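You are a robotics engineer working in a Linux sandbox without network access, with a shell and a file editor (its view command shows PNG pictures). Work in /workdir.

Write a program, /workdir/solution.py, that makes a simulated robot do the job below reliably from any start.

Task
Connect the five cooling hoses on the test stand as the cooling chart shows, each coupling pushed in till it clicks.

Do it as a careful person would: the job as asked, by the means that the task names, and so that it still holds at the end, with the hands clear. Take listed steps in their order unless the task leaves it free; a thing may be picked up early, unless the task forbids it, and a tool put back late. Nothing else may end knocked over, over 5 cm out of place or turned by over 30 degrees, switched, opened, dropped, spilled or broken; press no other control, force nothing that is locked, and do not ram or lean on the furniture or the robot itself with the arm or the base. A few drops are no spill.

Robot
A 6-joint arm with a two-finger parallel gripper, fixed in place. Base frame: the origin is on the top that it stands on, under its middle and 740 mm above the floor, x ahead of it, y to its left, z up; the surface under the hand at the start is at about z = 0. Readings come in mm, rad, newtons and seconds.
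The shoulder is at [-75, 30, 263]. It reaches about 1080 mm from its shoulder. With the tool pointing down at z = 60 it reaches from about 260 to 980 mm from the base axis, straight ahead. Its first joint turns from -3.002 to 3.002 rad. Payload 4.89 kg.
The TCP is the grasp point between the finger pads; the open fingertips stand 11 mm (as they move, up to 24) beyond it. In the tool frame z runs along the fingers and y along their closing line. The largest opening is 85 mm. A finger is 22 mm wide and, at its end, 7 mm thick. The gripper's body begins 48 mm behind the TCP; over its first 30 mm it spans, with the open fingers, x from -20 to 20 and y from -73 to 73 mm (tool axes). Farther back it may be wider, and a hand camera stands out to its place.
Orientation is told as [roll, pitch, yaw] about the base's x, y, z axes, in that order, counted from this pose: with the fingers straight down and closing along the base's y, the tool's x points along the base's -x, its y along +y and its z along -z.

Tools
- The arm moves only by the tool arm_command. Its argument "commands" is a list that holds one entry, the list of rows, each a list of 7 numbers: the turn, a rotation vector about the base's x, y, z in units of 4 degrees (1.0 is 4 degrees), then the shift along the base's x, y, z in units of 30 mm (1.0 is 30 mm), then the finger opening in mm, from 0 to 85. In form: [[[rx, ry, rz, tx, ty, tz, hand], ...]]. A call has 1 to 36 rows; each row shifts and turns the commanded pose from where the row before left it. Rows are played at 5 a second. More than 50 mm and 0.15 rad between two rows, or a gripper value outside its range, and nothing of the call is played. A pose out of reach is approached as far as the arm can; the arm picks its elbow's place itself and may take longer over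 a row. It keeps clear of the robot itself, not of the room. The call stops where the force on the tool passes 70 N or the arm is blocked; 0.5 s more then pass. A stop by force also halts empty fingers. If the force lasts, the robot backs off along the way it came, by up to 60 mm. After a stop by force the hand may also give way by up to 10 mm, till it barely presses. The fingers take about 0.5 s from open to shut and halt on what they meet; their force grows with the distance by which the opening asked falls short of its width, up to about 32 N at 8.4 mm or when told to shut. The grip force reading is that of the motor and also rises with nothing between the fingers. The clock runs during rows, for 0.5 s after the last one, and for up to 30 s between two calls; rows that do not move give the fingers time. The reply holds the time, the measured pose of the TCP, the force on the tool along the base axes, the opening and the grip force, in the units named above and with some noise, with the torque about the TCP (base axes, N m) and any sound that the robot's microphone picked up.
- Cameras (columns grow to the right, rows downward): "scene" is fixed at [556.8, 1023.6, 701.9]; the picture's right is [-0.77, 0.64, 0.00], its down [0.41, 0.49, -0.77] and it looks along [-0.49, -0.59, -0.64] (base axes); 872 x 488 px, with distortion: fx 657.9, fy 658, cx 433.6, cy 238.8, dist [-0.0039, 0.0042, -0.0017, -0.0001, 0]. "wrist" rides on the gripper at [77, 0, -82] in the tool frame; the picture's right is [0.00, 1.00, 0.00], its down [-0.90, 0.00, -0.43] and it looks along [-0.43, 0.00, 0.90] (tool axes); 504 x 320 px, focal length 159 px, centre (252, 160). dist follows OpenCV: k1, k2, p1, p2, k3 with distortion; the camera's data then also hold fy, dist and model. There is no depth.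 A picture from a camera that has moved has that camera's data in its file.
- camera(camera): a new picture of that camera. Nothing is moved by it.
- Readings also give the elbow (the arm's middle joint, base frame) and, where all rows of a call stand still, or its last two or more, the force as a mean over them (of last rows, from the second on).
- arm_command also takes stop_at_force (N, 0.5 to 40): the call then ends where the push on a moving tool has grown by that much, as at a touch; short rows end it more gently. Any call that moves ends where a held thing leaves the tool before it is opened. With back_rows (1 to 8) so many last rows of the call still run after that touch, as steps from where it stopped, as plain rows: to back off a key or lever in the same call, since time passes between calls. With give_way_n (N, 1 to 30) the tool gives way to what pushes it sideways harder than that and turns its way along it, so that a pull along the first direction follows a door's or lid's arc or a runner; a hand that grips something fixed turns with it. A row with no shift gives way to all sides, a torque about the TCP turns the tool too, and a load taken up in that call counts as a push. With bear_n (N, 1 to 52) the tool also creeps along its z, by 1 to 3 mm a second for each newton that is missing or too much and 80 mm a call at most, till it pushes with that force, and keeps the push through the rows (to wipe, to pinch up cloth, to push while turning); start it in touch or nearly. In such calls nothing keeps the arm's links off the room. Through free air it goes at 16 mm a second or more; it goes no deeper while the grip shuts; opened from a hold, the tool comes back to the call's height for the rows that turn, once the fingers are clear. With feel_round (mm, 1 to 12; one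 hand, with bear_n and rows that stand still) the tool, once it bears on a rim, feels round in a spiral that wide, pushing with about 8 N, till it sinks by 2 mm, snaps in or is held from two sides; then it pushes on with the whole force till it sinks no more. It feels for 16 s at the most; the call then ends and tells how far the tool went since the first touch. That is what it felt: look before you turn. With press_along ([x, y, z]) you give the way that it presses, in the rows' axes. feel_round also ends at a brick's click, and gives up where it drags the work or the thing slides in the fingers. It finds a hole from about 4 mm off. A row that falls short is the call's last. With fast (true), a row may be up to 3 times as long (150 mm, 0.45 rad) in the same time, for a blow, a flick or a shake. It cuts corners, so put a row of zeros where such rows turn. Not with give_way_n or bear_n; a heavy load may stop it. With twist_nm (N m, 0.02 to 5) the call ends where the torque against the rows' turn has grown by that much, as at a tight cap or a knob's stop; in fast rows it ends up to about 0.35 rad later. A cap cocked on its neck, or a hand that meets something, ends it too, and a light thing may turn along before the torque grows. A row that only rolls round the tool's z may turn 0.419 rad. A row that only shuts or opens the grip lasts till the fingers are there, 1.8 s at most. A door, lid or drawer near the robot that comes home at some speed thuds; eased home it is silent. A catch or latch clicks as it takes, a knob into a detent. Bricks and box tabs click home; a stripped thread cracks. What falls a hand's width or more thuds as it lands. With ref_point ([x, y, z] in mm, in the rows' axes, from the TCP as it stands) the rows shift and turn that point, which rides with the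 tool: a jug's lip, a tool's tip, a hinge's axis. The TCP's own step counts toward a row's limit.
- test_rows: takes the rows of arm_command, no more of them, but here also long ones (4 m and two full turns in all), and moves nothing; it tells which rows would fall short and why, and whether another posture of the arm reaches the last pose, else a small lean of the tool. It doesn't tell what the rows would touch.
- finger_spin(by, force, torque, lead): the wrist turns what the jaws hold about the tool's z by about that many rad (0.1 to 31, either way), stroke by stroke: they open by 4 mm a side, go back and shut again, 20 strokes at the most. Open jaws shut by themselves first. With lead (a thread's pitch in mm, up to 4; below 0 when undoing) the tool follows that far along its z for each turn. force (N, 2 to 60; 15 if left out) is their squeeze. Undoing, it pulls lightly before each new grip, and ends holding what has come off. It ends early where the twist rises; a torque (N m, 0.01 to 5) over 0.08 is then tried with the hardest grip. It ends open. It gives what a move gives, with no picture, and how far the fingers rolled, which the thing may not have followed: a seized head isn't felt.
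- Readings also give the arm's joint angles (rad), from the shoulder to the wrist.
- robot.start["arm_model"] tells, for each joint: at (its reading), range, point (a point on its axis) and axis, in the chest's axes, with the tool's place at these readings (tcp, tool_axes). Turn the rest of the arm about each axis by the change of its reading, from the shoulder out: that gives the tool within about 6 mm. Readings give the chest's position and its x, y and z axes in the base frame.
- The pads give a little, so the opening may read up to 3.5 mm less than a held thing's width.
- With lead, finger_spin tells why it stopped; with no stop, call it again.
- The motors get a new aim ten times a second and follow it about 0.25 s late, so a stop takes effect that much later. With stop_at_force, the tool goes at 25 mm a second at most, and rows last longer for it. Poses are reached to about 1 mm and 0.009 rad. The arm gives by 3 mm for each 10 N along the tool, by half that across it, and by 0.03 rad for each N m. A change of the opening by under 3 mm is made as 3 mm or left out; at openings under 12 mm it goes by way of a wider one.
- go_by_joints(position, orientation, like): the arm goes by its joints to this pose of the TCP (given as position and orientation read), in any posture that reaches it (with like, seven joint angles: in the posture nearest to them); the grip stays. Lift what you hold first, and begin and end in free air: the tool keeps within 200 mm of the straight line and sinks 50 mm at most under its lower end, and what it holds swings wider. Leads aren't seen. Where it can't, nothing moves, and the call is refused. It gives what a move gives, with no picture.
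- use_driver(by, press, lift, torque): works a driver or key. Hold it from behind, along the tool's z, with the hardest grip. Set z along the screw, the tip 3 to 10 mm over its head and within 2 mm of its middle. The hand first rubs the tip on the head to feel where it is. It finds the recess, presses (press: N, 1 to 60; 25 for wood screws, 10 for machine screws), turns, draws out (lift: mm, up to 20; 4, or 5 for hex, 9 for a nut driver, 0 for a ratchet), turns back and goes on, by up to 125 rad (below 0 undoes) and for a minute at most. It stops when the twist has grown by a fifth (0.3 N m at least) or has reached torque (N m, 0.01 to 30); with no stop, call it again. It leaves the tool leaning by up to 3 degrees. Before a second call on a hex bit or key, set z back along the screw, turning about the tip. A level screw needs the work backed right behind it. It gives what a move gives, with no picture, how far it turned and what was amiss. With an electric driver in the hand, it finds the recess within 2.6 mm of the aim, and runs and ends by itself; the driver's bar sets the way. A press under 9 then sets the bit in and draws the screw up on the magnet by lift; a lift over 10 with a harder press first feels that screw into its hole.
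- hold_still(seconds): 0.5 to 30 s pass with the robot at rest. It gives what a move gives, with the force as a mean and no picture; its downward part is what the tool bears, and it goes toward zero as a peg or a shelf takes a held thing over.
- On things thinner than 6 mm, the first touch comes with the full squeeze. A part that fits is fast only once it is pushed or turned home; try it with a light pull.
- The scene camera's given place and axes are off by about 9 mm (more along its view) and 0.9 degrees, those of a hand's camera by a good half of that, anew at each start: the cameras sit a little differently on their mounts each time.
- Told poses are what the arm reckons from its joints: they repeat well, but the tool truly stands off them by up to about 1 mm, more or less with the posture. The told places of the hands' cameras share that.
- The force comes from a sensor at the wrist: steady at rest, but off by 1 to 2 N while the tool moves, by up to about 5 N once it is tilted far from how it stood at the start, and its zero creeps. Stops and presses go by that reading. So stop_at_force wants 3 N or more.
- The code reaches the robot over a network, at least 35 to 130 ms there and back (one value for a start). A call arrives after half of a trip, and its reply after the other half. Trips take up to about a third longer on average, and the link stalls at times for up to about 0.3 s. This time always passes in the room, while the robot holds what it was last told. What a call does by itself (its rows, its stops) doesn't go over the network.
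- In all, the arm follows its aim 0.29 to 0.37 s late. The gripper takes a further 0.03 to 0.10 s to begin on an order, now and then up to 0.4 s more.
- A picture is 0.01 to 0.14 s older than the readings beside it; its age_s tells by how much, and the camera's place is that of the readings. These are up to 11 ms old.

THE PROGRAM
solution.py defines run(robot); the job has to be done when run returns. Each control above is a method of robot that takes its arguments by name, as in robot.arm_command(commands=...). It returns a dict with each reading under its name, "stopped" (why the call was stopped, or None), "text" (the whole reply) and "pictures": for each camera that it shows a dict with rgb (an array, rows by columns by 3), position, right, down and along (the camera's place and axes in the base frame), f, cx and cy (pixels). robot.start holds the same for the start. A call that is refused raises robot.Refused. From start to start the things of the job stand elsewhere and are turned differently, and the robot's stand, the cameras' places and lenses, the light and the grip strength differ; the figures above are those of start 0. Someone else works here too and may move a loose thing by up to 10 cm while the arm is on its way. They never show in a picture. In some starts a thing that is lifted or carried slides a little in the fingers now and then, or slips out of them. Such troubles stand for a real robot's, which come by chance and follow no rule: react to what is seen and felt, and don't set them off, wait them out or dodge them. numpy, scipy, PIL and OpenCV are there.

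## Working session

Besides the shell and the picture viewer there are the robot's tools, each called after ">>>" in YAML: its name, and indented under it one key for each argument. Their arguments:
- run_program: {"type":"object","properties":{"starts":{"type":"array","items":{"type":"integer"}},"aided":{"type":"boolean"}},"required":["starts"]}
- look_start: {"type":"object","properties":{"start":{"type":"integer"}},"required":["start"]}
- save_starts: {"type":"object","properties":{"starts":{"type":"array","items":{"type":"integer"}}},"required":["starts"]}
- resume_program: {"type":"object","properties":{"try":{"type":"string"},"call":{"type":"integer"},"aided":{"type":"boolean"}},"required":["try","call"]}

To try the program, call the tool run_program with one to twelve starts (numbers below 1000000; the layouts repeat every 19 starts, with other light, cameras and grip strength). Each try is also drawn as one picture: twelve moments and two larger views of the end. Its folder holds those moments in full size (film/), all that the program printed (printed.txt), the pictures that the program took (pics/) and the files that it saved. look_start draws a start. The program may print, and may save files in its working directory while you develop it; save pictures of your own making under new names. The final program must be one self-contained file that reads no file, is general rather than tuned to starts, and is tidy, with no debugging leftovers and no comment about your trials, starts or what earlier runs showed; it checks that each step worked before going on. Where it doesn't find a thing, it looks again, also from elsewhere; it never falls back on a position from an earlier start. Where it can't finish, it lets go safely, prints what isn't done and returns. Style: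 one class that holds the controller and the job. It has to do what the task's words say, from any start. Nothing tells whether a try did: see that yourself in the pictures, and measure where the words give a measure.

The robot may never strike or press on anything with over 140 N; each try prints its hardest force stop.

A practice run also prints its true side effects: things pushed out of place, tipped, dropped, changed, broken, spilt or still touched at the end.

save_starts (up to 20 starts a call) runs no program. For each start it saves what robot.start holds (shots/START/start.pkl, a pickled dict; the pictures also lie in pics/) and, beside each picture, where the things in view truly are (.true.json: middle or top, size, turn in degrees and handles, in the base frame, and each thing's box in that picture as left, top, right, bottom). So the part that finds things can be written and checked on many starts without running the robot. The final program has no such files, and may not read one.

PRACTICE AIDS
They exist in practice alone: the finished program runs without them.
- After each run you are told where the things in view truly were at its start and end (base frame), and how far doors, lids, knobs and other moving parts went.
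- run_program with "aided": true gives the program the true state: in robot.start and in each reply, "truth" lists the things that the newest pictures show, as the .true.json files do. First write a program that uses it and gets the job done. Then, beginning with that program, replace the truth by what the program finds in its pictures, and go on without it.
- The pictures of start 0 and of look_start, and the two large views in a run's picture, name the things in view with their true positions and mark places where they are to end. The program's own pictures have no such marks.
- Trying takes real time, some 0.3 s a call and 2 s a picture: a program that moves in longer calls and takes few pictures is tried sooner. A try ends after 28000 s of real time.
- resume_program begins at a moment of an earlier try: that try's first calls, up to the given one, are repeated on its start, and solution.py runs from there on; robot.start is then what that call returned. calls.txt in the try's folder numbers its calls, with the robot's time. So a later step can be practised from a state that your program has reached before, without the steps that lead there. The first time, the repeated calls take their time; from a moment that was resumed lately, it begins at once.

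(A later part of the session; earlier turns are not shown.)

```bash
cd /workdir && cat src/40_hand.py
```

```text
    # ---------------------------------------------------------------- taking a coupling

    @staticmethod
    def holding(grip, centre, axis, side):
        """The tool pose at which the held coupling has this centre and axis, with the hand on the given side of it."""
        rotation = axes(axis, side) @ axes(grip.axis, np.cross(grip.axis, (0, 1, 0))).T
        return centre - rotation @ grip.centre, rotation

    def grasp_poses(self, end):
        """Ways to have a sleeve between the pads, just behind the nut, with the fingertips clear of the bench."""
        shut = self.hand_boxes(15.0)
        frame = axes(end.axis, UP + 0.3 * self.front() * abs(end.axis[2]))
        for roll in np.radians([0] + [sign * k for k in (4, 8, 13, 20, *range(30, 181, 15)) for sign in (1, -1)]):
            side = frame @ heading(roll)
            for slant in np.radians([86, 80, 74, 66, 58]):
                axis = np.array([-np.sin(slant), 0, np.cos(slant)])
                for depth in (8.0, 6.0, 4.5, 3.2, 2.2, 1.2, 0.3):
                    grip = Record(colour=end.colour, axis=axis, centre=np.array([-11, 0, 23.7 - depth]) - 7.5 * axis)
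                    pose = self.holding(grip, end.centre, end.axis, side)
                    heights = self.heights(pose, shut)
                    if heights[0] > 0.9 and heights[1:].min() > 2 and heights[4:].min() > 12:
                        yield Record(grip=grip, pose=pose, side=side, slant=slant, depth=depth)
                        break

    def plan_grasp(self, end, near=None, loose=None):
        """The roomiest good grasp of a coupling, or None. With `near`, only grasps much like that one count."""
        solids = within(self.solids(), end.centre, 420)
        everything = self.obstacles(end) if loose is None else np.vstack([self.solids(), loose, self.arches(end)])
        loose = within(self.loose_things(end) if loose is None else loose, end.centre, 300)
        upright = turn(unit(np.cross(end.axis, -UP)) * np.arccos(np.clip(-end.axis[2], -1, 1)))
        options = []
        for grasp in self.grasp_poses(end):
            if near is not None and np.linalg.norm(turn_between(near.pose[1], grasp.pose[1])) > 0.3:
                continue
            twist = np.arccos(np.clip(upright @ grasp.side @ self.front(), -1, 1))
            flaws = (1.2 * max(3.2 - grasp.depth, 0) + 6 * abs(grasp.slant - 1.35) + 1.5 * twist * (end.axis[2] < -0.5)
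                     + 3 * abs(grasp.pose[1][2, 1]))
            repeats = sum(np.linalg.norm(end.centre - spot) < 15 and grasp.side @ side > 0.96
                          for spot, side in self.tried)
            options.append((flaws + (3 * repeats if near is None else 0), grasp))
        best = None
        for flaws, grasp in sorted(options, key=lambda option: option[0]):
            if (best is not None and flaws > best.cost) or self.solve(grasp.pose) is None:
                continue
            for opening, offset in ((32, 0), (26, 0), (26, 2.5), (26, -2.5), (22, 0), (32, 5.5), (32, -5.5)):
                pose = shifted(grasp.pose, offset * grasp.pose[1][:, 1])
                boxes, way = self.hand_boxes(opening), [backed_off(pose, back) for back in (0, 12, 30, 60)]
                swept = boxes.copy()
                swept[0, 2] = 0
                room = min(self.gap(step, boxes, solids) for step in way)
                if room < 1.0 or self.heights(pose, boxes).min() < 0.6:
                    continue
                play = min(self.gap(step, swept, loose) for step in way)
                cost = (flaws + max(5 - room, 0) + 1.2 * max(3 - play, 0) + 2 * np.clip(-1 - play, 0, 3)
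                        + 0.5 * max(7 - (opening - 17) / 2 + abs(offset), 0) + 0.15 * abs(offset))
                if (best is None or cost < best.cost) and self.passable(way[::3], 0.5, 0.0, solids, opening):
                    ready = next((step for step in (backed_off(pose, back) for back in (55, 75, 100, 130, 170))
                                  if self.passable([step], obstacles=everything, opening=opening)), None)
                    if ready is not None or near is not None:
                        best = Record(**{**vars(grasp), "pose": pose}, opening=opening, cost=cost, end=end, ready=ready)
        return best

    @staticmethod
    def settled(centre, axis, toward):
        """Corrects a fit: a low coupling lies flat on the bench; of any other the tip seems too far from the viewer."""
        middle = centre + 13 * axis
        if middle[2] < 9 and abs(axis[2]) < 0.15:
            middle[2], axis = 7.2, unit(axis * (1, 1, 0))
        else:
            axis = unit(axis + 0.05 * toward)
        return middle - 13 * axis, axis

    def look_closely(self, grasp):
        """Measures the coupling afresh, from aside and from just before the grasp, and returns the grasp to make."""
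        end, ready, views = grasp.end, grasp.ready, []
        self.opening = 45.0
        for swing in ((0.55, 0, 0), (-0.55, 0, 0), (0, 0.5, 0), (0, -0.5, 0), (0.35, 0, 0), (-0.35, 0, 0)):
            spin = turn(ready[1] @ swing)
            aside = backed_off((end.centre + spin @ (ready[0] - end.centre), spin @ ready[1]), 10)
            if len(views) < 2 and self.travel(aside):
                views.append(self.snap())
        self.opening = float(grasp.opening)
        if not self.travel(ready, end):
            raise Setback(f"no clear way to the {end.colour} coupling")
        views.append(self.snap())
        seen = self.fit_coupling(views, end.colour, end.centre, end.axis, rounds=3)
        last = self.patch(views[-1], end.colour, seen.centre, seen.axis)
        still_there = np.zeros(3) if last is None else self.matches([last], seen.centre, seen.axis)
        self.dbg('close', seen, still_there)  #DBG
        if seen.score < 0.3 or (still_there[0] < 0.6 and still_there.prod() < 0.09):
            raise Setback(f"the {end.colour} coupling is not where it was seen")
        end.centre, end.axis = self.settled(seen.centre, seen.axis, -ready[1][:, 2])
        better = self.plan_grasp(end, grasp)
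        if better is None:
            raise Setback(f"no room to take the {end.colour} coupling")
        return better

    def take(self, grasp):
        """Closes the fingers on a coupling."""
        colour = grasp.grip.colour
        self.opening = float(grasp.opening)
        self.move([backed_off(grasp.pose, 45), backed_off(grasp.pose, 24)])
        short = self.feel(grasp.pose, 3.0, 6)
        if short > 2.0:
            self.play([backed_off(grasp.pose, 55)])
            raise Setback(f"the fingers met something {short:.0f} mm before the {colour} coupling")
        self.set_opening(0)
        self.held, self.way_back = grasp.grip, []
        self.dbg('taken', grasp.cost, grasp.opening, np.degrees(grasp.slant), grasp.depth, self.width, short)  #DBG
        self.lines[colour] = np.zeros((0, 3))
        self.ends = [end for end in self.ends if end.colour != colour]
        if not 13.0 < self.width < (15.4 if self.setbacks[colour] < 4 else 18.3):
            raise Setback(f"the fingers did not close on the {colour} coupling alone")

    def let_go(self):
        """Opens the fingers a little and draws them straight back, as far as the arm has room."""
        self.held = None
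        self.set_opening(max(self.width + 11, 26))
        way = [backed_off(self.aim, back) for back in (10, 20, 30, 52, 75)]
        self.play(takewhile(lambda pose: self.passable([pose], -4.0, 0.0, self.fixtures, arm_margin=-2.0), way))

    def put_down(self):
        """Brings what is held back to the bench and lets go of it there."""
        if self.way_back and self.width > 2.5:
            self.play(self.way_back)
        self.let_go()

    # ---------------------------------------------------------------- pushing a coupling into the open

    def shoves(self, end):
        """Ways to move a coupling over the bench: its shift, and where fingertips may bear as (point, their height)."""
        across = unit(np.cross(UP, end.axis))
        heights = [max(end.centre[2] + offset, 2.5) for offset in (-4.5, -1, 1.5, 2.7, 3.8)]
        tube = self.lines[end.colour]
        reach = np.linalg.norm(tube - end.centre, axis=1)
        tube = [tube[np.argmin(np.abs(reach - far))] for far in (35, 55, 80) if (np.abs(reach - far) < 4).any()]
        for way in (across, -across):
            flank = [(end.centre + along * end.axis - NUT[2] * way, height) for height in heights for along in (3, 12)]
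            hose = [(point - HOSE_RADIUS * way, max(min(point[2], end.centre[2]) - 6, 1.5)) for point in tube]
            for distance in (22, 32, 48, 68):
                yield distance * way, flank[:4] + hose + flank[4:]
        heel = [(end.centre + SLEEVE[0] * end.axis, height) for height in heights[3:]]
        for distance in (30, 55, 90, 140):
            yield distance * np.cross(across, UP), heel

    def fingertip_poses(self, point, height, way):
        """Poses with the shut fingertips at this height, just short of a point that they are to push along `way`."""
        corners, sideways = lattice([-11, 11], [-7, 7], [23.7]), np.cross(UP, way)
        leans = sorted(lattice([0.15, 0, 0.35, -0.25, 0.6], [0, 0.25, -0.25, 0.5, -0.5]),
                       key=lambda lean: abs(lean - (0.1, 0)).sum())
        for (back, aside), x in product(leans, (way, -way, sideways, -sideways)):
            rotation = axes(-UP - np.tan(back) * way + np.tan(aside) * sideways, x)
            tips = corners @ rotation.T
            leading = tips[np.argsort(tips @ way)[2:]]
            if leading[:, 2].min() - tips[:, 2].min() < 3.5:
                edge = leading.mean(0)
                for standoff in (2.5, 5.0):
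                    yield (point - edge - standoff * way) * (1, 1, 0) + (height - tips[:, 2].min()) * UP, rotation

    def plan_push(self, end):
        """How the shut fingertips can push a hemmed-in coupling to where it is easy to take, or None."""
        solids, others = within(self.solids(), end.centre, 500), self.loose_things(end, whole=True)
        things = np.vstack([within(self.obstacles(end), end.centre, 250), coupling_balls(end.centre, end.axis)])
        self.opening = 0.0
        boxes, options, failures = self.hand_boxes(0.0), [], 0
        for shift, spots in self.shoves(end):
            moved = Record(colour=end.colour, centre=end.centre + shift, axis=end.axis)
            track = np.linspace(end.centre + shift / 3, moved.centre, 8) + 8 * end.axis
            on_bench = self.on_stand(moved.centre)[1] > self.edge + 30
            if on_bench and spatial.distance.cdist(track, solids[:, :3]).min() > 7:
                grasp = self.plan_grasp(moved, loose=others)
                if grasp is not None:
                    lengthwise = abs(unit(shift) @ end.axis)
                    options.append((grasp.cost + np.linalg.norm(shift) / 40 + lengthwise, shift, spots))
        for cost, shift, spots in sorted(options, key=lambda option: option[0]):
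            for before in (pose for spot in spots for pose in self.fingertip_poses(*spot, unit(shift))):
                if self.gap(before, boxes, things) < 0.6 or self.gap(backed_off(before, 10), boxes, things) < 0.6:
                    continue
                after = shifted(before, shift + 3 * unit(shift))
                steps = self.polyline([backed_off(before, 70), before, after, backed_off(after, 70)], step=15.0)
                if not self.passable(steps, 0.6, 1.0, solids):
                    continue
                if self.reachable(steps, later=True):
                    for ready in (backed_off(before, back) for back in (70, 110, 160)):
                        if self.route(ready, end) is not None:
                            return Record(cost=cost, ready=ready, before=before, after=after)
                failures += 1
                if failures == 12:
                    return None
                if failures % 3 == 0:
                    break
        return None

    def push_aside(self, end, push):
        before, after, self.opening = push.before, push.after, 0.0
        if not self.travel(push.ready, end):
            raise Setback(f"no clear way to push the {end.colour} coupling")
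        self.move([backed_off(before, 22)])
        short = self.feel(before, 2.5, 5)
        if short < 3:
            self.feel(backed_off(after, short + 0.5 * (short > 0)), 4.0, 14)
        self.dbg('pushed', end.colour, short, self.position - after[0], pic=True)  #DBG
        self.play([backed_off(shifted(self.aim, -2 * unit(after[0] - before[0])), 15), backed_off(self.aim, 70)])

    # ---------------------------------------------------------------- bringing it to its port

    def carry(self, poses):
        """Moves with a coupling in the fingers, and fails if it is lost on the way."""
        stopped = self.play(poses)
        self.way_back = self.came[::-1] + self.way_back
        if self.width < 12.5:
            raise Setback(f"the {self.held.colour} coupling slipped out of the fingers")
        if stopped:
            raise Setback(f"carrying ended early ({stopped})")

    def eased(self, grip, poses, step=24.0):
        """The way through these poses with a gentle start and stop, so that a hanging hose hardly swings."""
        fine = [poses[0]] + self.polyline(poses, step=step / 12, angle=0.1 / 12, about=grip.centre)
        count = int(np.ceil(len(fine) / 12 * 1.3)) + 2
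        pace = np.cumsum(np.minimum(np.sin(np.pi * (np.arange(count) + 0.5) / count) * 2.2, 1))
        return [fine[int(round(share))] for share in pace / pace[-1] * (len(fine) - 1)]

    def over_port(self, grip, number, side, height, before=0.0):
        """The pose with the held coupling upright and its tip this high over a port, or that far in front of it."""
        centre = self.port(number) + UP * (STEM[1] + height) + before * self.front()
        return self.holding(grip, centre, -UP, side)

    def side_for(self, grip, number, way):
        """From which side the hand can plug into a port, or None; it leans away from where the hose runs (way: +-1)."""
        solids, boxes = self.solids(), self.hand_boxes(27)
        for yaw in sorted(np.arange(-48, 49, 8), key=lambda yaw: abs(yaw + 7 * way)):
            side = turn(UP * np.radians(yaw)) @ self.front()
            poses = [self.over_port(grip, number, side, *place) for place in ((45, 75), (8, 0), (-17, 0))]
            poses.append(backed_off(poses[-1], 75))
            if (min(self.gap(pose, boxes, solids) for pose in poses) > 2 and self.passable(poses, 2.0, 15.0, solids)
                    and self.reachable(poses, later=True)):
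                return side
        return None

    def landings(self, colour, number, way, others):
        """Clear spots in front of the stand, toward a hose's other port, on which to stand its free end; best first."""
        spots = lattice(PORT_S[number] + way * np.arange(70, 200, 8), np.arange(-175, -95, 6), [0])
        span = np.hypot(spots[:, 0] - PORT_S[number], spots[:, 1])
        things = np.vstack([others, self.mount])
        room = spatial.distance.cdist(self.world(spots)[:, :2], things[:, :2]) - things[:, 3]
        mount = room[:, -len(self.mount):].min(1)
        merit = (np.minimum(room.min(1), 22) - np.abs(span - 0.25 * HOSE_LENGTH[colour] - 100) / 2.5
                 - np.abs(spots[:, 1] + 125) / 5 - np.maximum(self.edge + 60 - spots[:, 1], 0)
                 - np.maximum(110 - mount, 0) / 2)
        for _ in range(3):
            best = spots[np.argmax(merit)]
            merit[np.linalg.norm(spots - best, axis=1) < 30] = -np.inf
            yield self.world(best)

    def crossings(self, start, goal, others):
        """Ways from start to goal for the tip of a hanging hose, as (height, waypoints), the best first."""
        things = np.vstack([balls(self.world(box_skin((-36, 454, -40, 50, 0, 62), 20)), 0), self.arches(), others])
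        (s0, t0, _), (s1, t1, _) = self.on_stand(start), self.on_stand(goal)
        options = []
        for points in [[(s0, t0), (s1, t1)]] + [[(s0, t0), (s, t0), (s, t1), (s1, t1)] for s in range(60, 480, 40)]:
            points = self.world(np.column_stack([points, np.zeros(len(points))]))
            track = np.vstack([np.linspace(a, b, 20) for a, b in zip(points, points[1:])])
            near = spatial.distance.cdist(things[:, :2], track[:, :2]).min(1) < 40 + things[:, 3]
            height = (things[near, 2] + things[near, 3]).max(initial=0) + 25
            options.append((height + 0.15 * np.linalg.norm(np.diff(points, axis=0), axis=1).sum(), height, points))
        return [option[1:] for option in sorted(options, key=lambda option: option[0])]

    def hanging(self, grip, spot, along, side, height):
        """The pose at which the held hose hangs over toward `along`, with its free tip this high over a spot."""
        lean = turn(np.cross(UP, along) * HANG_LEAN)
        centre = spot - HANG_OUT * along + UP * (HOSE_LENGTH[grip.colour] - HANG_SHORT + height)
        return self.holding(grip, centre, -lean @ UP, lean @ side)

    def flights(self, end, grip, number, side, way):
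        """Ways to take a hanging hose across to a spot in front, the best first: (spot, poses across, poses down)."""
        along, before = way * self.stand.rotation[:, 0], self.over_port(grip, number, side, 45, 75)
        far = next((other.centre for other in self.ends if other.colour == end.colour and other is not end),
                   end.centre - HOSE_LENGTH[end.colour] * end.axis)
        solids, others, options = self.solids(), self.loose_things(end, whole=True), []
        for rank, spot in enumerate(self.landings(end.colour, number, way, others)):
            crossings = self.crossings((end.centre + far) / 2, spot, others)[:5]
            for yaw in (0, 0.45, -0.45, 0.8, -0.8):
                aside = turn(UP * yaw) @ side
                landed = self.hanging(grip, spot, along, aside, -15)
                if not self.passable(self.polyline([shifted(landed, 40 * UP), landed, before]), 4.0, 15.0, solids):
                    continue
                for (detour, (height, track)), spin in product(enumerate(crossings), (0, 0.7, -0.7)):
                    sides = [turn(UP * spin) @ aside] + [aside] * (len(track) - 1)
                    hung = [self.hanging(grip, point, along, hand, height) for point, hand in zip(track, sides)]
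                    cost = 1.5 * rank + 2 * abs(yaw) + 0.3 * detour + 3 * abs(spin)
                    options.append((cost, spot, hung, [hung[-1], landed, before]))
        return [option[1:] for option in sorted(options, key=lambda option: option[0])]

    def plan_first_end(self, grasp):
        """How to lift a hose clear, stand its free end on the bench in front and bring the held end before its port."""
        end, grip = grasp.end, grasp.grip
        way = 1 if end.axis @ self.stand.rotation[:, 0] < 0 else -1
        number = self.circuit[end.colour][way < 0]
        side = self.side_for(grip, number, way)
        if side is None:
            return None
        lifted, solids = shifted(grasp.pose, 40 * unit(UP + grasp.side)), self.solids()
        lift = self.eased(grip, [grasp.pose, lifted], 14.0)
        obstacles = np.vstack([solids, self.loose_things(end, whole=True), self.arches()])

        def plans():
            flights = (flight for flight in self.flights(end, grip, number, side, way)
                       if all(self.passable([pose], 4.0, 15.0, obstacles) for pose in flight[1]))
            for (spot, hung, landing), upright in product(islice(flights, 30), (0, 150, 250)):
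                over = self.eased(grip, [lifted, raised_to(lifted, upright)] + hung)
                down = self.eased(grip, landing, 16.0)
                high = [pose for pose in over if pose[0][2] > lifted[0][2] + 60]
                if self.passable(over + down, 4.0, 15.0, solids) and self.passable(high, 0.0, 15.0, obstacles):
                    yield Record(number=number, side=side, legs=(lift, over + hung[-1:] * 5, down), spot=spot)

        return next((plan for plan in islice(plans(), 5) if self.reachable(sum(plan.legs, []), later=True)), None)

    def plan_second_end(self, grasp):
        """How to carry a hose's free end along the front of the stand to its port."""
        end, grip = grasp.end, grasp.grip
        number = self.open_ports(end.colour)[0]
        side = self.side_for(grip, number, 1 if number == self.circuit[end.colour][0] else -1)
        if side is None:
            return None
        lifted = shifted(grasp.pose, UP * max(30, (70 if self.on_stand(end.centre)[1] < -45 else 130) - end.centre[2]))
        lift, before = self.eased(grip, [grasp.pose, lifted], 14.0), self.over_port(grip, number, side, 25, 75)
        for obstacles in (np.vstack([self.solids(), self.arches(end)]), self.solids()):
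            for height in (0, 130, 170, 210):
                over = self.eased(grip, [lifted, raised_to(lifted, height), raised_to(before, height), before], 20.0)
                if self.passable(over, 3.0, 10.0, obstacles) and self.reachable(lift + over, later=True):
                    return Record(number=number, side=side, legs=(lift, over), spot=end.centre * (1, 1, 0))
        return None

    def plan_carry(self, grasp):
        """The port for a coupling that is taken this way, and the way there; None if there is none."""
        opening, self.opening = self.opening, 0.0
        plan = (self.plan_first_end if len(self.open_ports(grasp.end.colour)) == 2 else self.plan_second_end)(grasp)
        self.opening = opening
        return plan

    def bring(self, plan):
        self.free_end[self.held.colour] = plan.spot
        for leg in plan.legs:
            self.carry(leg)

    def plan_laying(self):
        """A way to hang the held hose free and lay it along a clear strip in front of the stand, or None."""
        grip, length = self.held, HOSE_LENGTH[self.held.colour]
        others, solids = np.vstack([self.loose_things(), self.mount]), self.solids()
        others[:, 2] = 0
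        options = []
        for s, t, way in lattice(np.arange(0, 461, 20), np.arange(self.edge + 45, -94, 10), [1, -1]):
            if 0 <= s + way * length <= 460:
                near, far = self.world([[s, t, 0], [s + way * length, t, 0]])
                rooms = [min(clearance(balls([spot], 0), others), 35) for spot in (near, far)]
                options.append((abs(t + 130) / 8 - rooms[0] - rooms[1] / 2, near, unit(far - near)))
        for _, spot, along in sorted(options, key=lambda option: option[0])[:20]:
            flat = self.holding(grip, spot + 28 * UP, -along, UP)
            high = shifted(flat, (length - 130) * along + length * UP)
            up = self.eased(grip, [self.aim, raised_to(self.aim, 0.7 * length), high])
            poses = up + [high] * 5 + self.eased(grip, [high, raised_to(flat, 90), flat], 16.0)
            if self.passable(poses, 4.0, 10.0, solids) and self.reachable(poses):
                return poses
        return None

    # ---------------------------------------------------------------- plugging it in

    def tip(self, pose):
        return pose[0] + pose[1] @ (self.held.centre + STEM[1] * self.held.axis)

    def depth_in(self, number):
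        """How far the held coupling's tip is below the mouth of a port, if it has not moved in the fingers."""
        return self.port(number)[2] - self.tip((self.position, self.rotation))[2]

    @staticmethod
    def rocked(pose, pivot, side, angle):
        """A pose turned about a pivot so that what is above the pivot comes toward the hand's side."""
        spin = turn(np.cross(UP, side) * angle)
        return pivot + spin @ (pose[0] - pivot), spin @ pose[1]

    def poke(self, number, side, above):
        """Lowers the tip from a pose over a port and, if it meets the bore, pushes it in; tells whether it met it.

        Each step gives way to what pushes sideways. Where the coupling binds, it is rocked while the push is kept up.
        """
        self.carry([above] * 3)
        idle, self.heard = self.force, ""
        self.feel(shifted(above, UP * (self.depth_in(number) - 8)), 1.5, 7)
        touch, rocks, tilt = self.depth_in(number), list(ROCKS), 0
        log = []  #DBG
        for step in range(24):
            push = self.force - idle
            depth = self.depth_in(number)
            if "snap" in self.heard or (push[2] > 25 and not rocks) or self.width < 12.5:
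                break
            if depth > (21 if push[2] > 4 else 15):
                break
            if step > 0 and push[2] > 11 and depth < min(touch + 1.0, 7.5):
                self.dbg('rim', touch, log)  #DBG
                return False
            goal = shifted(self.aim, 0.1 * push * (1, 1, 0) - UP * np.interp(push[2], (20, 25, 34), (2, 0.8, 0)))
            if push[2] > 23 and rocks:
                angle = rocks.pop(0) - tilt
                turned = self.rocked(goal, self.tip(goal) + 4 * UP, side, np.radians(angle))
                if self.passable([turned], 0.0, 5.0, self.solids()):
                    goal, tilt = turned, tilt + angle
            self.play([goal])
            log.append('%.1f/%.0f' % (self.depth_in(number), self.force[2] - idle[2]) + ('r%d' % tilt if tilt else ''))  #DBG
        self.dbg('in', touch, ' '.join(log), self.force - idle, self.heard, self.width)  #DBG
        self.play([shifted(self.aim, (self.force - idle) * (0.1, 0.1, 0.18))])
        return True

    def plug(self, number, side):
        """Feels for a port's bore, pushes the held coupling in till it clicks, and lets go."""
        grip, height, jams = self.held, 14.0, 0
        before, way_back, hover = self.aim, self.way_back, self.over_port(grip, number, side, height)
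        self.carry(self.eased(grip, [self.aim, self.over_port(grip, number, side, 20, 30), hover], 14.0))
        self.dbg('hover', self.snap() and self.tip(self.aim) + 22 * UP, self.width)  #DBG
        for away, sideways in POKES:
            above = shifted(self.over_port(grip, number, side, height), sideways * np.cross(UP, side) - away * side)
            if not self.poke(number, side, self.rocked(above, self.tip(above), side, 0.012 * away)):
                height = 4 - self.depth_in(number)
            elif "snap" in self.heard:
                self.plugged[number] = grip.colour
                self.let_go()
                return
            else:
                jams += 1
            rise = self.port(number)[2] + height - self.tip(self.aim)[2]
            self.play(self.line(self.aim, shifted(self.aim, UP * rise), step=6.0))
            if jams == 2:
                break
        self.carry([hover, before])
        self.way_back = (len(self.open_ports(grip.colour)) == 2 and self.plan_laying()) or way_back
        raise Setback(f"the {grip.colour} coupling did not click into {PORT_NAMES[number]}")
```

```bash
cd /workdir && cat src/90_job.py src/20_see.py
```

```text
    # ---------------------------------------------------------------- the job

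    def open_ports(self, colour):
        return [number for number in self.circuit[colour] if number not in self.plugged]

    def glances(self):
        """Pictures in which to look for the stand: from where the hand is, then with it raised and turned."""
        yield self.snap("scene")
        yield self.snap()
        start = self.aim
        for spin in (0.0, 1.3, -1.3, 2.4, -2.4):
            poses = self.line(self.aim, (raised_to(start, 370)[0], turn(UP * spin) @ start[1]))
            if self.reachable(poses):
                self.move(poses + poses[-1:])
                yield self.snap("scene")
                yield self.snap()

    def get_bearings(self):
        """Finds the stand and the chart, calibrates the hand camera on the ports and reads the chart."""
        self.opening = WIDE
        scene = next((view for view in self.glances() if self.spot_stand(view)), None)
        if scene is None:
            raise Setback("did not find the stand")
        if self.spot_chart(scene) and self.shoulder_room(self.chart) < 25:
            self.make_room()
        for view in self.look_round([(209, 20, 0, 45, 400, 80)]):
            self.spot_stand(view)
            self.spot_chart(view)
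        views = self.look_round([(s, 0, azimuth, elevation, 180, PORT_Z) for s, azimuth, elevation in (
            (330, -45, 60), (330, 0, 80), (90, 0, 80), (90, 45, 60), (150, 80, 80), (330, 80, 80))])
        if not self.calibrate(views):
            raise Setback("did not make out the ports")
        self.balance_white(views)
        if not any(self.spot_chart(view) and self.read_chart(view) for view in self.chart_views()):
            raise Setback("could not read the chart")
        self.dbg('bearings', self.stand.origin, self.stand.top, self.chart, self.circuit)  #DBG

    def survey(self, colours):
        """Pictures the bench and finds the loose couplings of these hoses; after setbacks, from more places."""
        retry = int(max(self.setbacks[colour] for colour in colours))
        behind = retry or any(not len(self.lines[colour]) or (self.on_stand(self.lines[colour])[:, 1] > -30).any()
                              for colour in colours)
        places = [(330, -130, 0, 75, 250), (90, -130, 0, 75, 250), (130, -110, -15, 45, 280), (300, -110, 15, 45, 280)]
        if behind:
            self.find_chart()
            places += [(330, 100, 0, 80, 270), (90, 100, 0, 80, 270), (210, 100, 0, 108, 260)]
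        if retry > 1:
            veer = (25, -25, 50, -50)[retry % 4]
            places += [(s, t, veer, 65, 240) for s, t in ((0, -110), (210, -110), (460, -110), (460, 100), (210, 100))]
        views = self.look_round(places)
        self.find_edge(views)
        self.ends = []
        return self.map_hoses(views, colours)

    def choose(self, ends):
        """The best next move: (end, grasp, None) to take a coupling, or (end, None, push) to push one into the open."""
        def handicap(end):
            behind = any(other.colour == end.colour and self.on_stand(other.centre)[1] > 0 for other in ends)
            failures = sum(np.linalg.norm(end.centre - spot) < 15 for spot, _ in self.tried)
            return (20 * self.burden(end.colour) - 12 * behind + 4 * (end.colour == "white")
                    + 20 * max(0.5 - end.score, 0) + 5 * failures)

        best, hemmed_in = (np.inf, None), []
        for extra, end in sorted(((handicap(end), end) for end in ends), key=lambda option: option[0]):
            if extra < best[0]:
                grasp = self.plan_grasp(end)
                if grasp is not None and extra + grasp.cost < best[0] and self.plan_carry(grasp) is not None:
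                    best = (extra + grasp.cost, (end, grasp, None))
                roomy = grasp is not None and grasp.cost < 5
                hemmed_in.append((extra + 5 + 2.5 * self.pushes[end.colour] + 15 * roomy, end))
        for extra, end in sorted(hemmed_in, key=lambda option: option[0]):
            push = self.plan_push(end) if extra + 2 < best[0] else None
            if push is not None and extra + push.cost < best[0]:
                best = (extra + push.cost, (end, None, push))
        self.dbg('ends', ' '.join('%s%.2f@%d,%d,%d' % (e.colour[0], e.score, *self.on_stand(e.centre)) for e in ends), best[0], best[1] and (best[1][0].colour, self.on_stand(best[1][0].centre).round(), 'push' if best[1][2] else 'grasp'))  #DBG
        if best[1] is None:
            raise Setback("found no coupling that can be taken")
        return best[1]

    def plug_one(self, ends):
        """Takes the handiest of these couplings and plugs it in, or first pushes one into the open."""
        end, grasp, push = self.choose(ends)
        self.working_on = [end.colour]
        self.tried.append((end.centre, np.zeros(3) if grasp is None else grasp.side))
        if push is not None:
            self.pushes[end.colour] += 1
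            self.setbacks[end.colour] += 0.4
            self.push_aside(end, push)
            return
        grasp = self.look_closely(grasp)
        plan = self.plan_carry(grasp)
        if plan is None:
            raise Setback(f"no clear way to carry the {end.colour} hose")
        self.take(grasp)
        self.bring(plan)
        self.plug(plan.number, plan.side)

    def find_free_end(self, colour):
        """Looks for the free end of a hose whose other end is home, first where it was left."""
        s, t, _ = self.on_stand(self.free_end[colour])
        views = self.look_round([(s, t, *direction, 230, 30) for direction in ((-30, 40), (0, 65), (30, 40))])
        ends = self.map_hoses(views, [colour], (s - 200, s + 200, BENCH[2], max(t + 100, -20), 0, 200))
        ends = ends or self.survey([colour])
        if ends:
            self.free_end[colour] = ends[0].centre * (1, 1, 0)
        return ends

    def looks_plugged(self, views, number):
        """Whether the pictures show a sleeve of the right colour seated on a port."""
        colour, centre = self.plugged[number], self.port(number) + UP * SEATED
        shown = []
        for view in views:
            self.classify(view)
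            spots = centre + np.outer([-6, -2, 2], UP) + 7 * unit((view.position - centre) * (1, 1, 0))
            if self.sample(view, view.free, spots).min() > 0.99:
                shown.append(self.sample(view, view.maps, spots)[:, COLOURS.index(colour)].mean())
        self.dbg('  seated', number, colour, np.array(shown)) if max(shown, default=0) < 0.7 else 0  #DBG
        return max(shown, default=0) > 0.3

    def inspect(self):
        """Looks at all ports, and reopens the job where a port looks empty and its coupling is found lying loose."""
        views = self.look_round([(s, 0, 0, elevation, 260, 60) for s, elevation in ((80, 35), (210, 45), (340, 35))])
        for number in [number for number in self.plugged if not self.looks_plugged(views, number)]:
            for end in self.survey([self.plugged[number]]):
                self.free_end[self.plugged.pop(number)] = end.centre * (1, 1, 0)
                return False
        return True

    def step(self):
        """Does the next part of the job; tells whether there is more to do."""
        if not self.circuit:
            self.working_on = list(COLOURS)
            self.get_bearings()
            self.setbacks = dict.fromkeys(COLOURS, 0)
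        waiting = [colour for colour in COLOURS if self.open_ports(colour) and self.setbacks[colour] < PATIENCE]
        begun = [colour for colour in waiting if len(self.open_ports(colour)) == 1]
        self.working_on = begun[:1] or waiting or list(COLOURS)
        if begun:
            self.plug_one(self.find_free_end(begun[0]))
        elif waiting:
            self.plug_one(self.survey(waiting))
        elif self.inspect():
            self.put_chart_back()
            return False
        return True

    def work(self):
        while min(self.setbacks.values()) < PATIENCE and self.time < TIME_LIMIT:
            try:
                if not self.step():
                    break
            except (Setback, self.robot.Refused) as setback:
                print("Setback:", setback)
                self.dbg('SETBACK', setback, pic=True)  #DBG
                for colour in self.working_on:
                    self.setbacks[colour] += 1
                if self.held is not None:
                    self.put_down()
        missing = [name for number, name in enumerate(PORT_NAMES) if number not in self.plugged]
        print("Not connected: " + ", ".join(missing) if missing else "All five hoses are connected.")


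def run(robot):
    HoseJob(robot).work()
    # ---------------------------------------------------------------- pictures

    def make_view(self, picture, wrist=True):
        rgb = np.asarray(picture["rgb"])
        told = np.column_stack([picture["right"], picture["down"], picture["along"]]).astype(float)
        view = Record(rgb=rgb, wrist=wrist, told=(np.array(picture["position"], float), told), focal=picture["f"],
                      centre=np.array([picture["cx"], picture["cy"]], float) - 0.5, maps=None,
                      tool=(self.position, self.rotation), free=np.ones(rgb.shape[:2], np.float32))
        self.place_camera(view, self.lens_fault if wrist else np.zeros(6))
        if wrist:
            self.mask_hand(view)
        return view

    @staticmethod
    def place_camera(view, fault):
        view.position = view.told[0] + view.told[1] @ fault[:3]
        view.rotation = view.told[1] @ turn(fault[3:])

    def mask_hand(self, view):
        boxes = self.hand_boxes(self.width)
        for box in boxes[boxes[:, 5] > -80]:
            corners = lattice(box[:2], box[2:4], np.maximum(box[4:], -75))
            for side in (1, -1):
                pixels, _ = self.project(view, corners * (1, side, 1) @ self.rotation.T + self.position)
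                cv2.fillConvexPoly(view.free, cv2.convexHull(np.round(pixels).astype(np.int32)), 0.0)

    def snap(self, camera="wrist"):
        return self.make_view(self.robot.camera(camera=camera)["pictures"][camera], camera == "wrist")

    @staticmethod
    def project(view, points):
        local = (points - view.position) @ view.rotation
        depth = local[..., 2]
        pixels = local[..., :2] / np.maximum(depth, 1.0)[..., None] * view.focal + view.centre
        return np.clip(pixels, -5000, 5000), depth

    def sample(self, view, image, points):
        """The values of an image where these points appear; zero outside it."""
        pixels = self.project(view, points)[0].astype(np.float32)
        flat = pixels.reshape(-1, 2)
        padded = np.vstack([flat, np.zeros((256 - len(flat) % 256, 2), np.float32)]).reshape(-1, 256, 2)
        values = cv2.remap(image, padded, None, cv2.INTER_LINEAR, borderMode=cv2.BORDER_CONSTANT)
        return values.reshape((-1,) + image.shape[2:])[:len(flat)].reshape(pixels.shape[:-1] + image.shape[2:])

    def camera_pose(self, target, azimuth, elevation, distance, above=0.15):
        """The tool pose that shows a point from a direction; azimuth 0 is the stand's front.

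        The point appears `above` rad over the picture's middle, clear of the fingers.
        """
        place, axes_on_tool = self.camera_on_tool
        azimuth += self.stand.yaw - np.pi / 2
        along = -heading(azimuth, elevation + above)
        camera = axes(along, heading(azimuth + np.pi / 2))
        rotation = camera @ axes_on_tool.T
        return target + distance * heading(azimuth, elevation) - rotation @ place, rotation

    def look(self, target, choices):
        """Takes a picture of a point from the first of these (azimuth, elevation, distance) that the arm can take."""
        for azimuth, elevation, distance in choices:
            if self.travel(self.camera_pose(target, np.radians(azimuth), np.radians(elevation), distance)):
                return self.snap()
        return None

    def look_at(self, s, t, azimuth, elevation, distance, z=0.0):
        """A picture of a place in the stand frame, from about this direction, or None."""
        steps = ((1, 0), (1, -10 if elevation > 60 else 10), (0.5, 0), (1, (75 - elevation) * 0.7))
        return self.look(self.world([s, t, z]), [(azimuth * share, elevation + tilt, distance + back)
                                                 for back in (0, 40, 90) for share, tilt in steps])

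    def look_round(self, places):
        """Pictures of all these places that the arm can show."""
        self.opening = WIDE
        return [view for view in (self.look_at(*place) for place in places) if view is not None]

    # ---------------------------------------------------------------- finding the stand

    @staticmethod
    def tones(rgb):
        """Redness, yellowness and lightness, none of which changes its pattern with the exposure."""
        r, g, b = np.moveaxis(np.log(rgb.astype(np.float32) + 12), -1, 0)
        return np.stack([1.5 * (r - g), g - b, 0.6 * g], -1)

    def stand_pattern(self, pitch):
        s, t = np.meshgrid(np.arange(-21, 439, 1.0), np.arange(-33, 25, 1.0))
        rgb = np.full(s.shape + (3,), 70.0, np.float32)
        for block, colour in enumerate(BLOCK_RGB):
            rgb[np.abs(s - 94 * block - 21) < 42] = colour
        across = np.abs(s[..., None] - PORT_S).min(-1)
        rgb[(across < 18.5) & (np.abs(t + 24.5) < 6.5)] = 190
        rgb[np.hypot(across, t) < 9] = 130
        rgb[np.hypot(across, t) < 4] = 30
        return self.tones(cv2.resize(rgb, None, fx=1 / pitch, fy=1 / pitch, interpolation=cv2.INTER_AREA))

    def match_stand(self, view, middle, span, yaws, pitch):
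        """Slides the pattern of the blocks over a top view; returns the best likeness and the stand's pose."""
        pattern, image = self.stand_pattern(pitch), self.tones(cv2.GaussianBlur(view.rgb, (0, 0), 0.8))
        s, t = np.arange(-span - 230, span + 230, pitch), np.arange(-span - 30, span + 30, pitch)
        plane = np.stack(np.broadcast_arrays(s[None], t[:, None], 0.0), -1)
        best = (-1.0, None)
        for yaw in yaws:
            rotation = turn(UP * yaw)
            points = plane @ rotation.T + (middle[0], middle[1], PORT_Z)
            pixels = self.project(view, points)[0].astype(np.float32)
            top = cv2.remap(image, pixels, None, cv2.INTER_LINEAR, borderMode=cv2.BORDER_REPLICATE)
            likeness = cv2.matchTemplate(top, pattern, cv2.TM_CCOEFF_NORMED)
            _, score, _, (column, row) = cv2.minMaxLoc(likeness)
            if score > best[0]:
                corner = points[row, column] * (1, 1, 0)
                best = (score, self.stand_at(corner + rotation @ (21.5 - pitch / 2, 33.5 - pitch / 2, 0), yaw))
        return best

    @staticmethod
    def stand_at(origin, yaw, top=PORT_Z):
        return Record(origin=np.array([origin[0], origin[1], 0.0]), yaw=yaw, rotation=turn(UP * yaw), top=top)

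    def spot_stand(self, view):
        """Takes the stand's pose from a picture that shows most of it; tells whether it did."""
        ahead = view.position + view.rotation[:, 2] * min(view.position[2] / max(-view.rotation[2, 2], 0.05), 1000)
        score, stand = self.match_stand(view, ahead, 480, np.radians(np.arange(0, 360, 3)), 5.0)
        middle = stand.origin + stand.rotation[:, 0] * PORT_S.mean()
        score, stand = self.match_stand(view, middle, 30, stand.yaw + np.radians(np.arange(-3, 3.1, 0.5)), 2.0)
        if score < 0.5:
            return False
        self.stand = stand
        self.update_fixtures()
        return True

    def find_port(self, view, centre, span):
        """The pixel of the dark bore in its bright ring near a port's supposed place, or None."""
        steps = np.arange(-span - 8, span + 8.01, 0.5)
        points = centre + np.stack(np.broadcast_arrays(steps[None], steps[:, None], 0.0), -1)
        if np.linalg.norm(centre - view.position) > 300 or self.sample(view, view.free, points).min() < 0.99:
            return None
        patch = self.sample(view, view.rgb.min(2).astype(np.float32), points)
        radius = np.hypot(*np.meshgrid(np.arange(-8, 8.01, 0.5), np.arange(-8, 8.01, 0.5))).astype(np.float32)
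        likeness = cv2.matchTemplate(patch, ramp(radius, 3.5, 5.5), cv2.TM_CCOEFF_NORMED, mask=np.float32(radius <= 8))
        likeness = np.nan_to_num(likeness, posinf=0, neginf=0)
        likeness = cv2.resize(likeness, None, fx=5, fy=5, interpolation=cv2.INTER_CUBIC)
        _, score, _, spot = cv2.minMaxLoc(likeness)
        offset = (np.array(spot) - 2) / 10 - span
        return self.project(view, centre + np.append(offset, 0))[0] if score > 0.7 else None

    def calibrate(self, views):
        """Solves for the stand's pose and the hand camera's true seat from the ports in several pictures."""
        def adopt(values):
            self.stand, self.lens_fault = self.stand_at(values[:2], values[2], values[3]), values[4:]
            for view in views:
                self.place_camera(view, self.lens_fault)

        def misses(values):
            adopt(values)
            ports = [self.port(number) for number in range(10)]
            pixels = [self.project(view, ports[number])[0] - pixel for view, number, pixel in sightings]
            strain = (values[3:] - (PORT_Z, 0, 0, 0, 0, 0, 0)) / (0.6, 20, 20, 20, 0.03, 0.03, 0.03)
            return np.concatenate(pixels + [strain])

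        values = np.array([*self.stand.origin[:2], self.stand.yaw, self.stand.top, *self.lens_fault])
        for span in (14, 5, 3):
            sightings = [(view, number, self.find_port(view, self.port(number), span))
                         for view in views for number in range(10)]
            sightings = [sighting for sighting in sightings if sighting[2] is not None]
            if len(sightings) < 16:
                return False
            fit = optimize.least_squares(misses, values, loss="soft_l1", f_scale=0.5, x_scale="jac")
            values = fit.x
            adopt(values)
        self.update_fixtures()
        return np.median(np.abs(fit.fun)) < 0.5

    # ---------------------------------------------------------------- the chart

    @staticmethod
    def chart_points(places, spots):
        """Where spots (across, up) of the chart's face are when it stands at (x, y, yaw)."""
        places = np.asarray(places, float)[..., None, :]
        across, back = spots[:, 0], spots[:, 1] * np.cos(CHART_LEAN)
        cosine, sine = np.cos(places[..., 2]), np.sin(places[..., 2])
        x, y = places[..., 0] + across * cosine - back * sine, places[..., 1] + across * sine + back * cosine
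        return np.stack(np.broadcast_arrays(x, y, 4 + spots[:, 1] * np.sin(CHART_LEAN)), -1)

    @staticmethod
    def chart_axes(place):
        """The directions across the chart, up its face and out of it."""
        return turn(UP * place[2]) @ turn([CHART_LEAN, 0, 0])

    def spot_chart(self, view):
        """Finds the chart as a pale board with colour where its keys and dots are; tells whether it did."""
        rgb = view.rgb.astype(np.float32) * self.balance
        pale = np.log(rgb.min(2) + 12)
        vivid = ramp(1 - (rgb.min(2) + 8) / (rgb.max(2) + 8), 0.35, 0.6) * ramp(rgb.max(2), 25, 60)
        half, height = CHART_SIZE[0] / 2, CHART_SIZE[1]
        rim = np.array([(u, v, 0, side) for u in np.linspace(-190, 190, 8) for v, side in ((0, -1), (height, 1))]
                       + [(side * half, v, side, 0) for v in np.linspace(20, 280, 6) for side in (-1, 1)])
        marks = np.vstack([CHART_KEYS, CHART_DOTS])

        def likeness(places, blur):
            sigma = max(blur * view.focal / np.linalg.norm(view.position - self.world([209, 300, 130])), 0.4)
            maps = cv2.GaussianBlur(np.dstack([pale, vivid]), (0, 0), sigma)
            inside, outside = [self.chart_points(places, rim[:, :2] + rim[:, 2:] * side * (3 + blur))
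                               for side in (-1, 1)]
            seen = self.sample(view, view.free, inside) * self.sample(view, view.free, outside) > 0.99
            edge = self.sample(view, maps, inside)[..., 0] - self.sample(view, maps, outside)[..., 0]
            colour = self.sample(view, maps, self.chart_points(places, marks))[..., 1]
            return (np.clip(edge / 0.25, -1, 1) * seen).mean(-1) + colour.mean(-1)

        spots = lattice(np.arange(-50, 470, 10), np.arange(90, 400, 10), np.radians(np.arange(-48, 49, 4)))
        places = np.column_stack([self.world(spots * (1, 1, 0))[:, :2], spots[:, 2] + self.stand.yaw])
        for blur, step in ((6, 4.0), (3, 1.5), (1, 0.5)):
            scores = np.concatenate([likeness(part, blur) for part in np.array_split(places, 12)])
            places = places[np.argmax(scores)] + lattice(*[np.arange(-4, 5)] * 3) * step / (1, 1, 200)
        scores = likeness(places, 1)
        if scores.max() < 0.8:
            return False
        self.chart = places[np.argmax(scores)]
        self.update_fixtures()
        return True

    def read_chart(self, view):
        """Reads each port's colour off the diagram; tells whether that gave two ports for each hose."""
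        patch = lattice([-2.5, 0, 2.5], [-2.5, 0, 2.5])
        rgb = view.rgb.astype(np.float32)
        paper = self.chart_points(self.chart, lattice(np.linspace(-180, 180, 25), np.linspace(10, 290, 25)))
        paper = self.sample(view, rgb, paper)
        paper = paper[(paper.min(1) > np.median(paper.min(1))) & (paper.max(1) < 250)]
        paper = np.median(paper, axis=0) if len(paper) > 20 else np.ones(3)
        names = []
        for dot in CHART_DOTS:
            points = self.chart_points(self.chart, dot + patch)
            r, g, b = np.log(np.median(self.sample(view, rgb, points), axis=0) / paper + 1e-3)
            if self.sample(view, view.free, points).min() < 0.99:
                return False
            leads = {"blue": b - g, "green": g - max(r, b), "red": r - g - 0.2, "yellow": min(r, g) - b, "white": 0.22}
            names.append(max(leads, key=leads.get))
        if any(names.count(colour) != 2 for colour in COLOURS):
            return False
        self.circuit = {colour: [port for port, name in enumerate(names) if name == colour] for colour in COLOURS}
        return True
```

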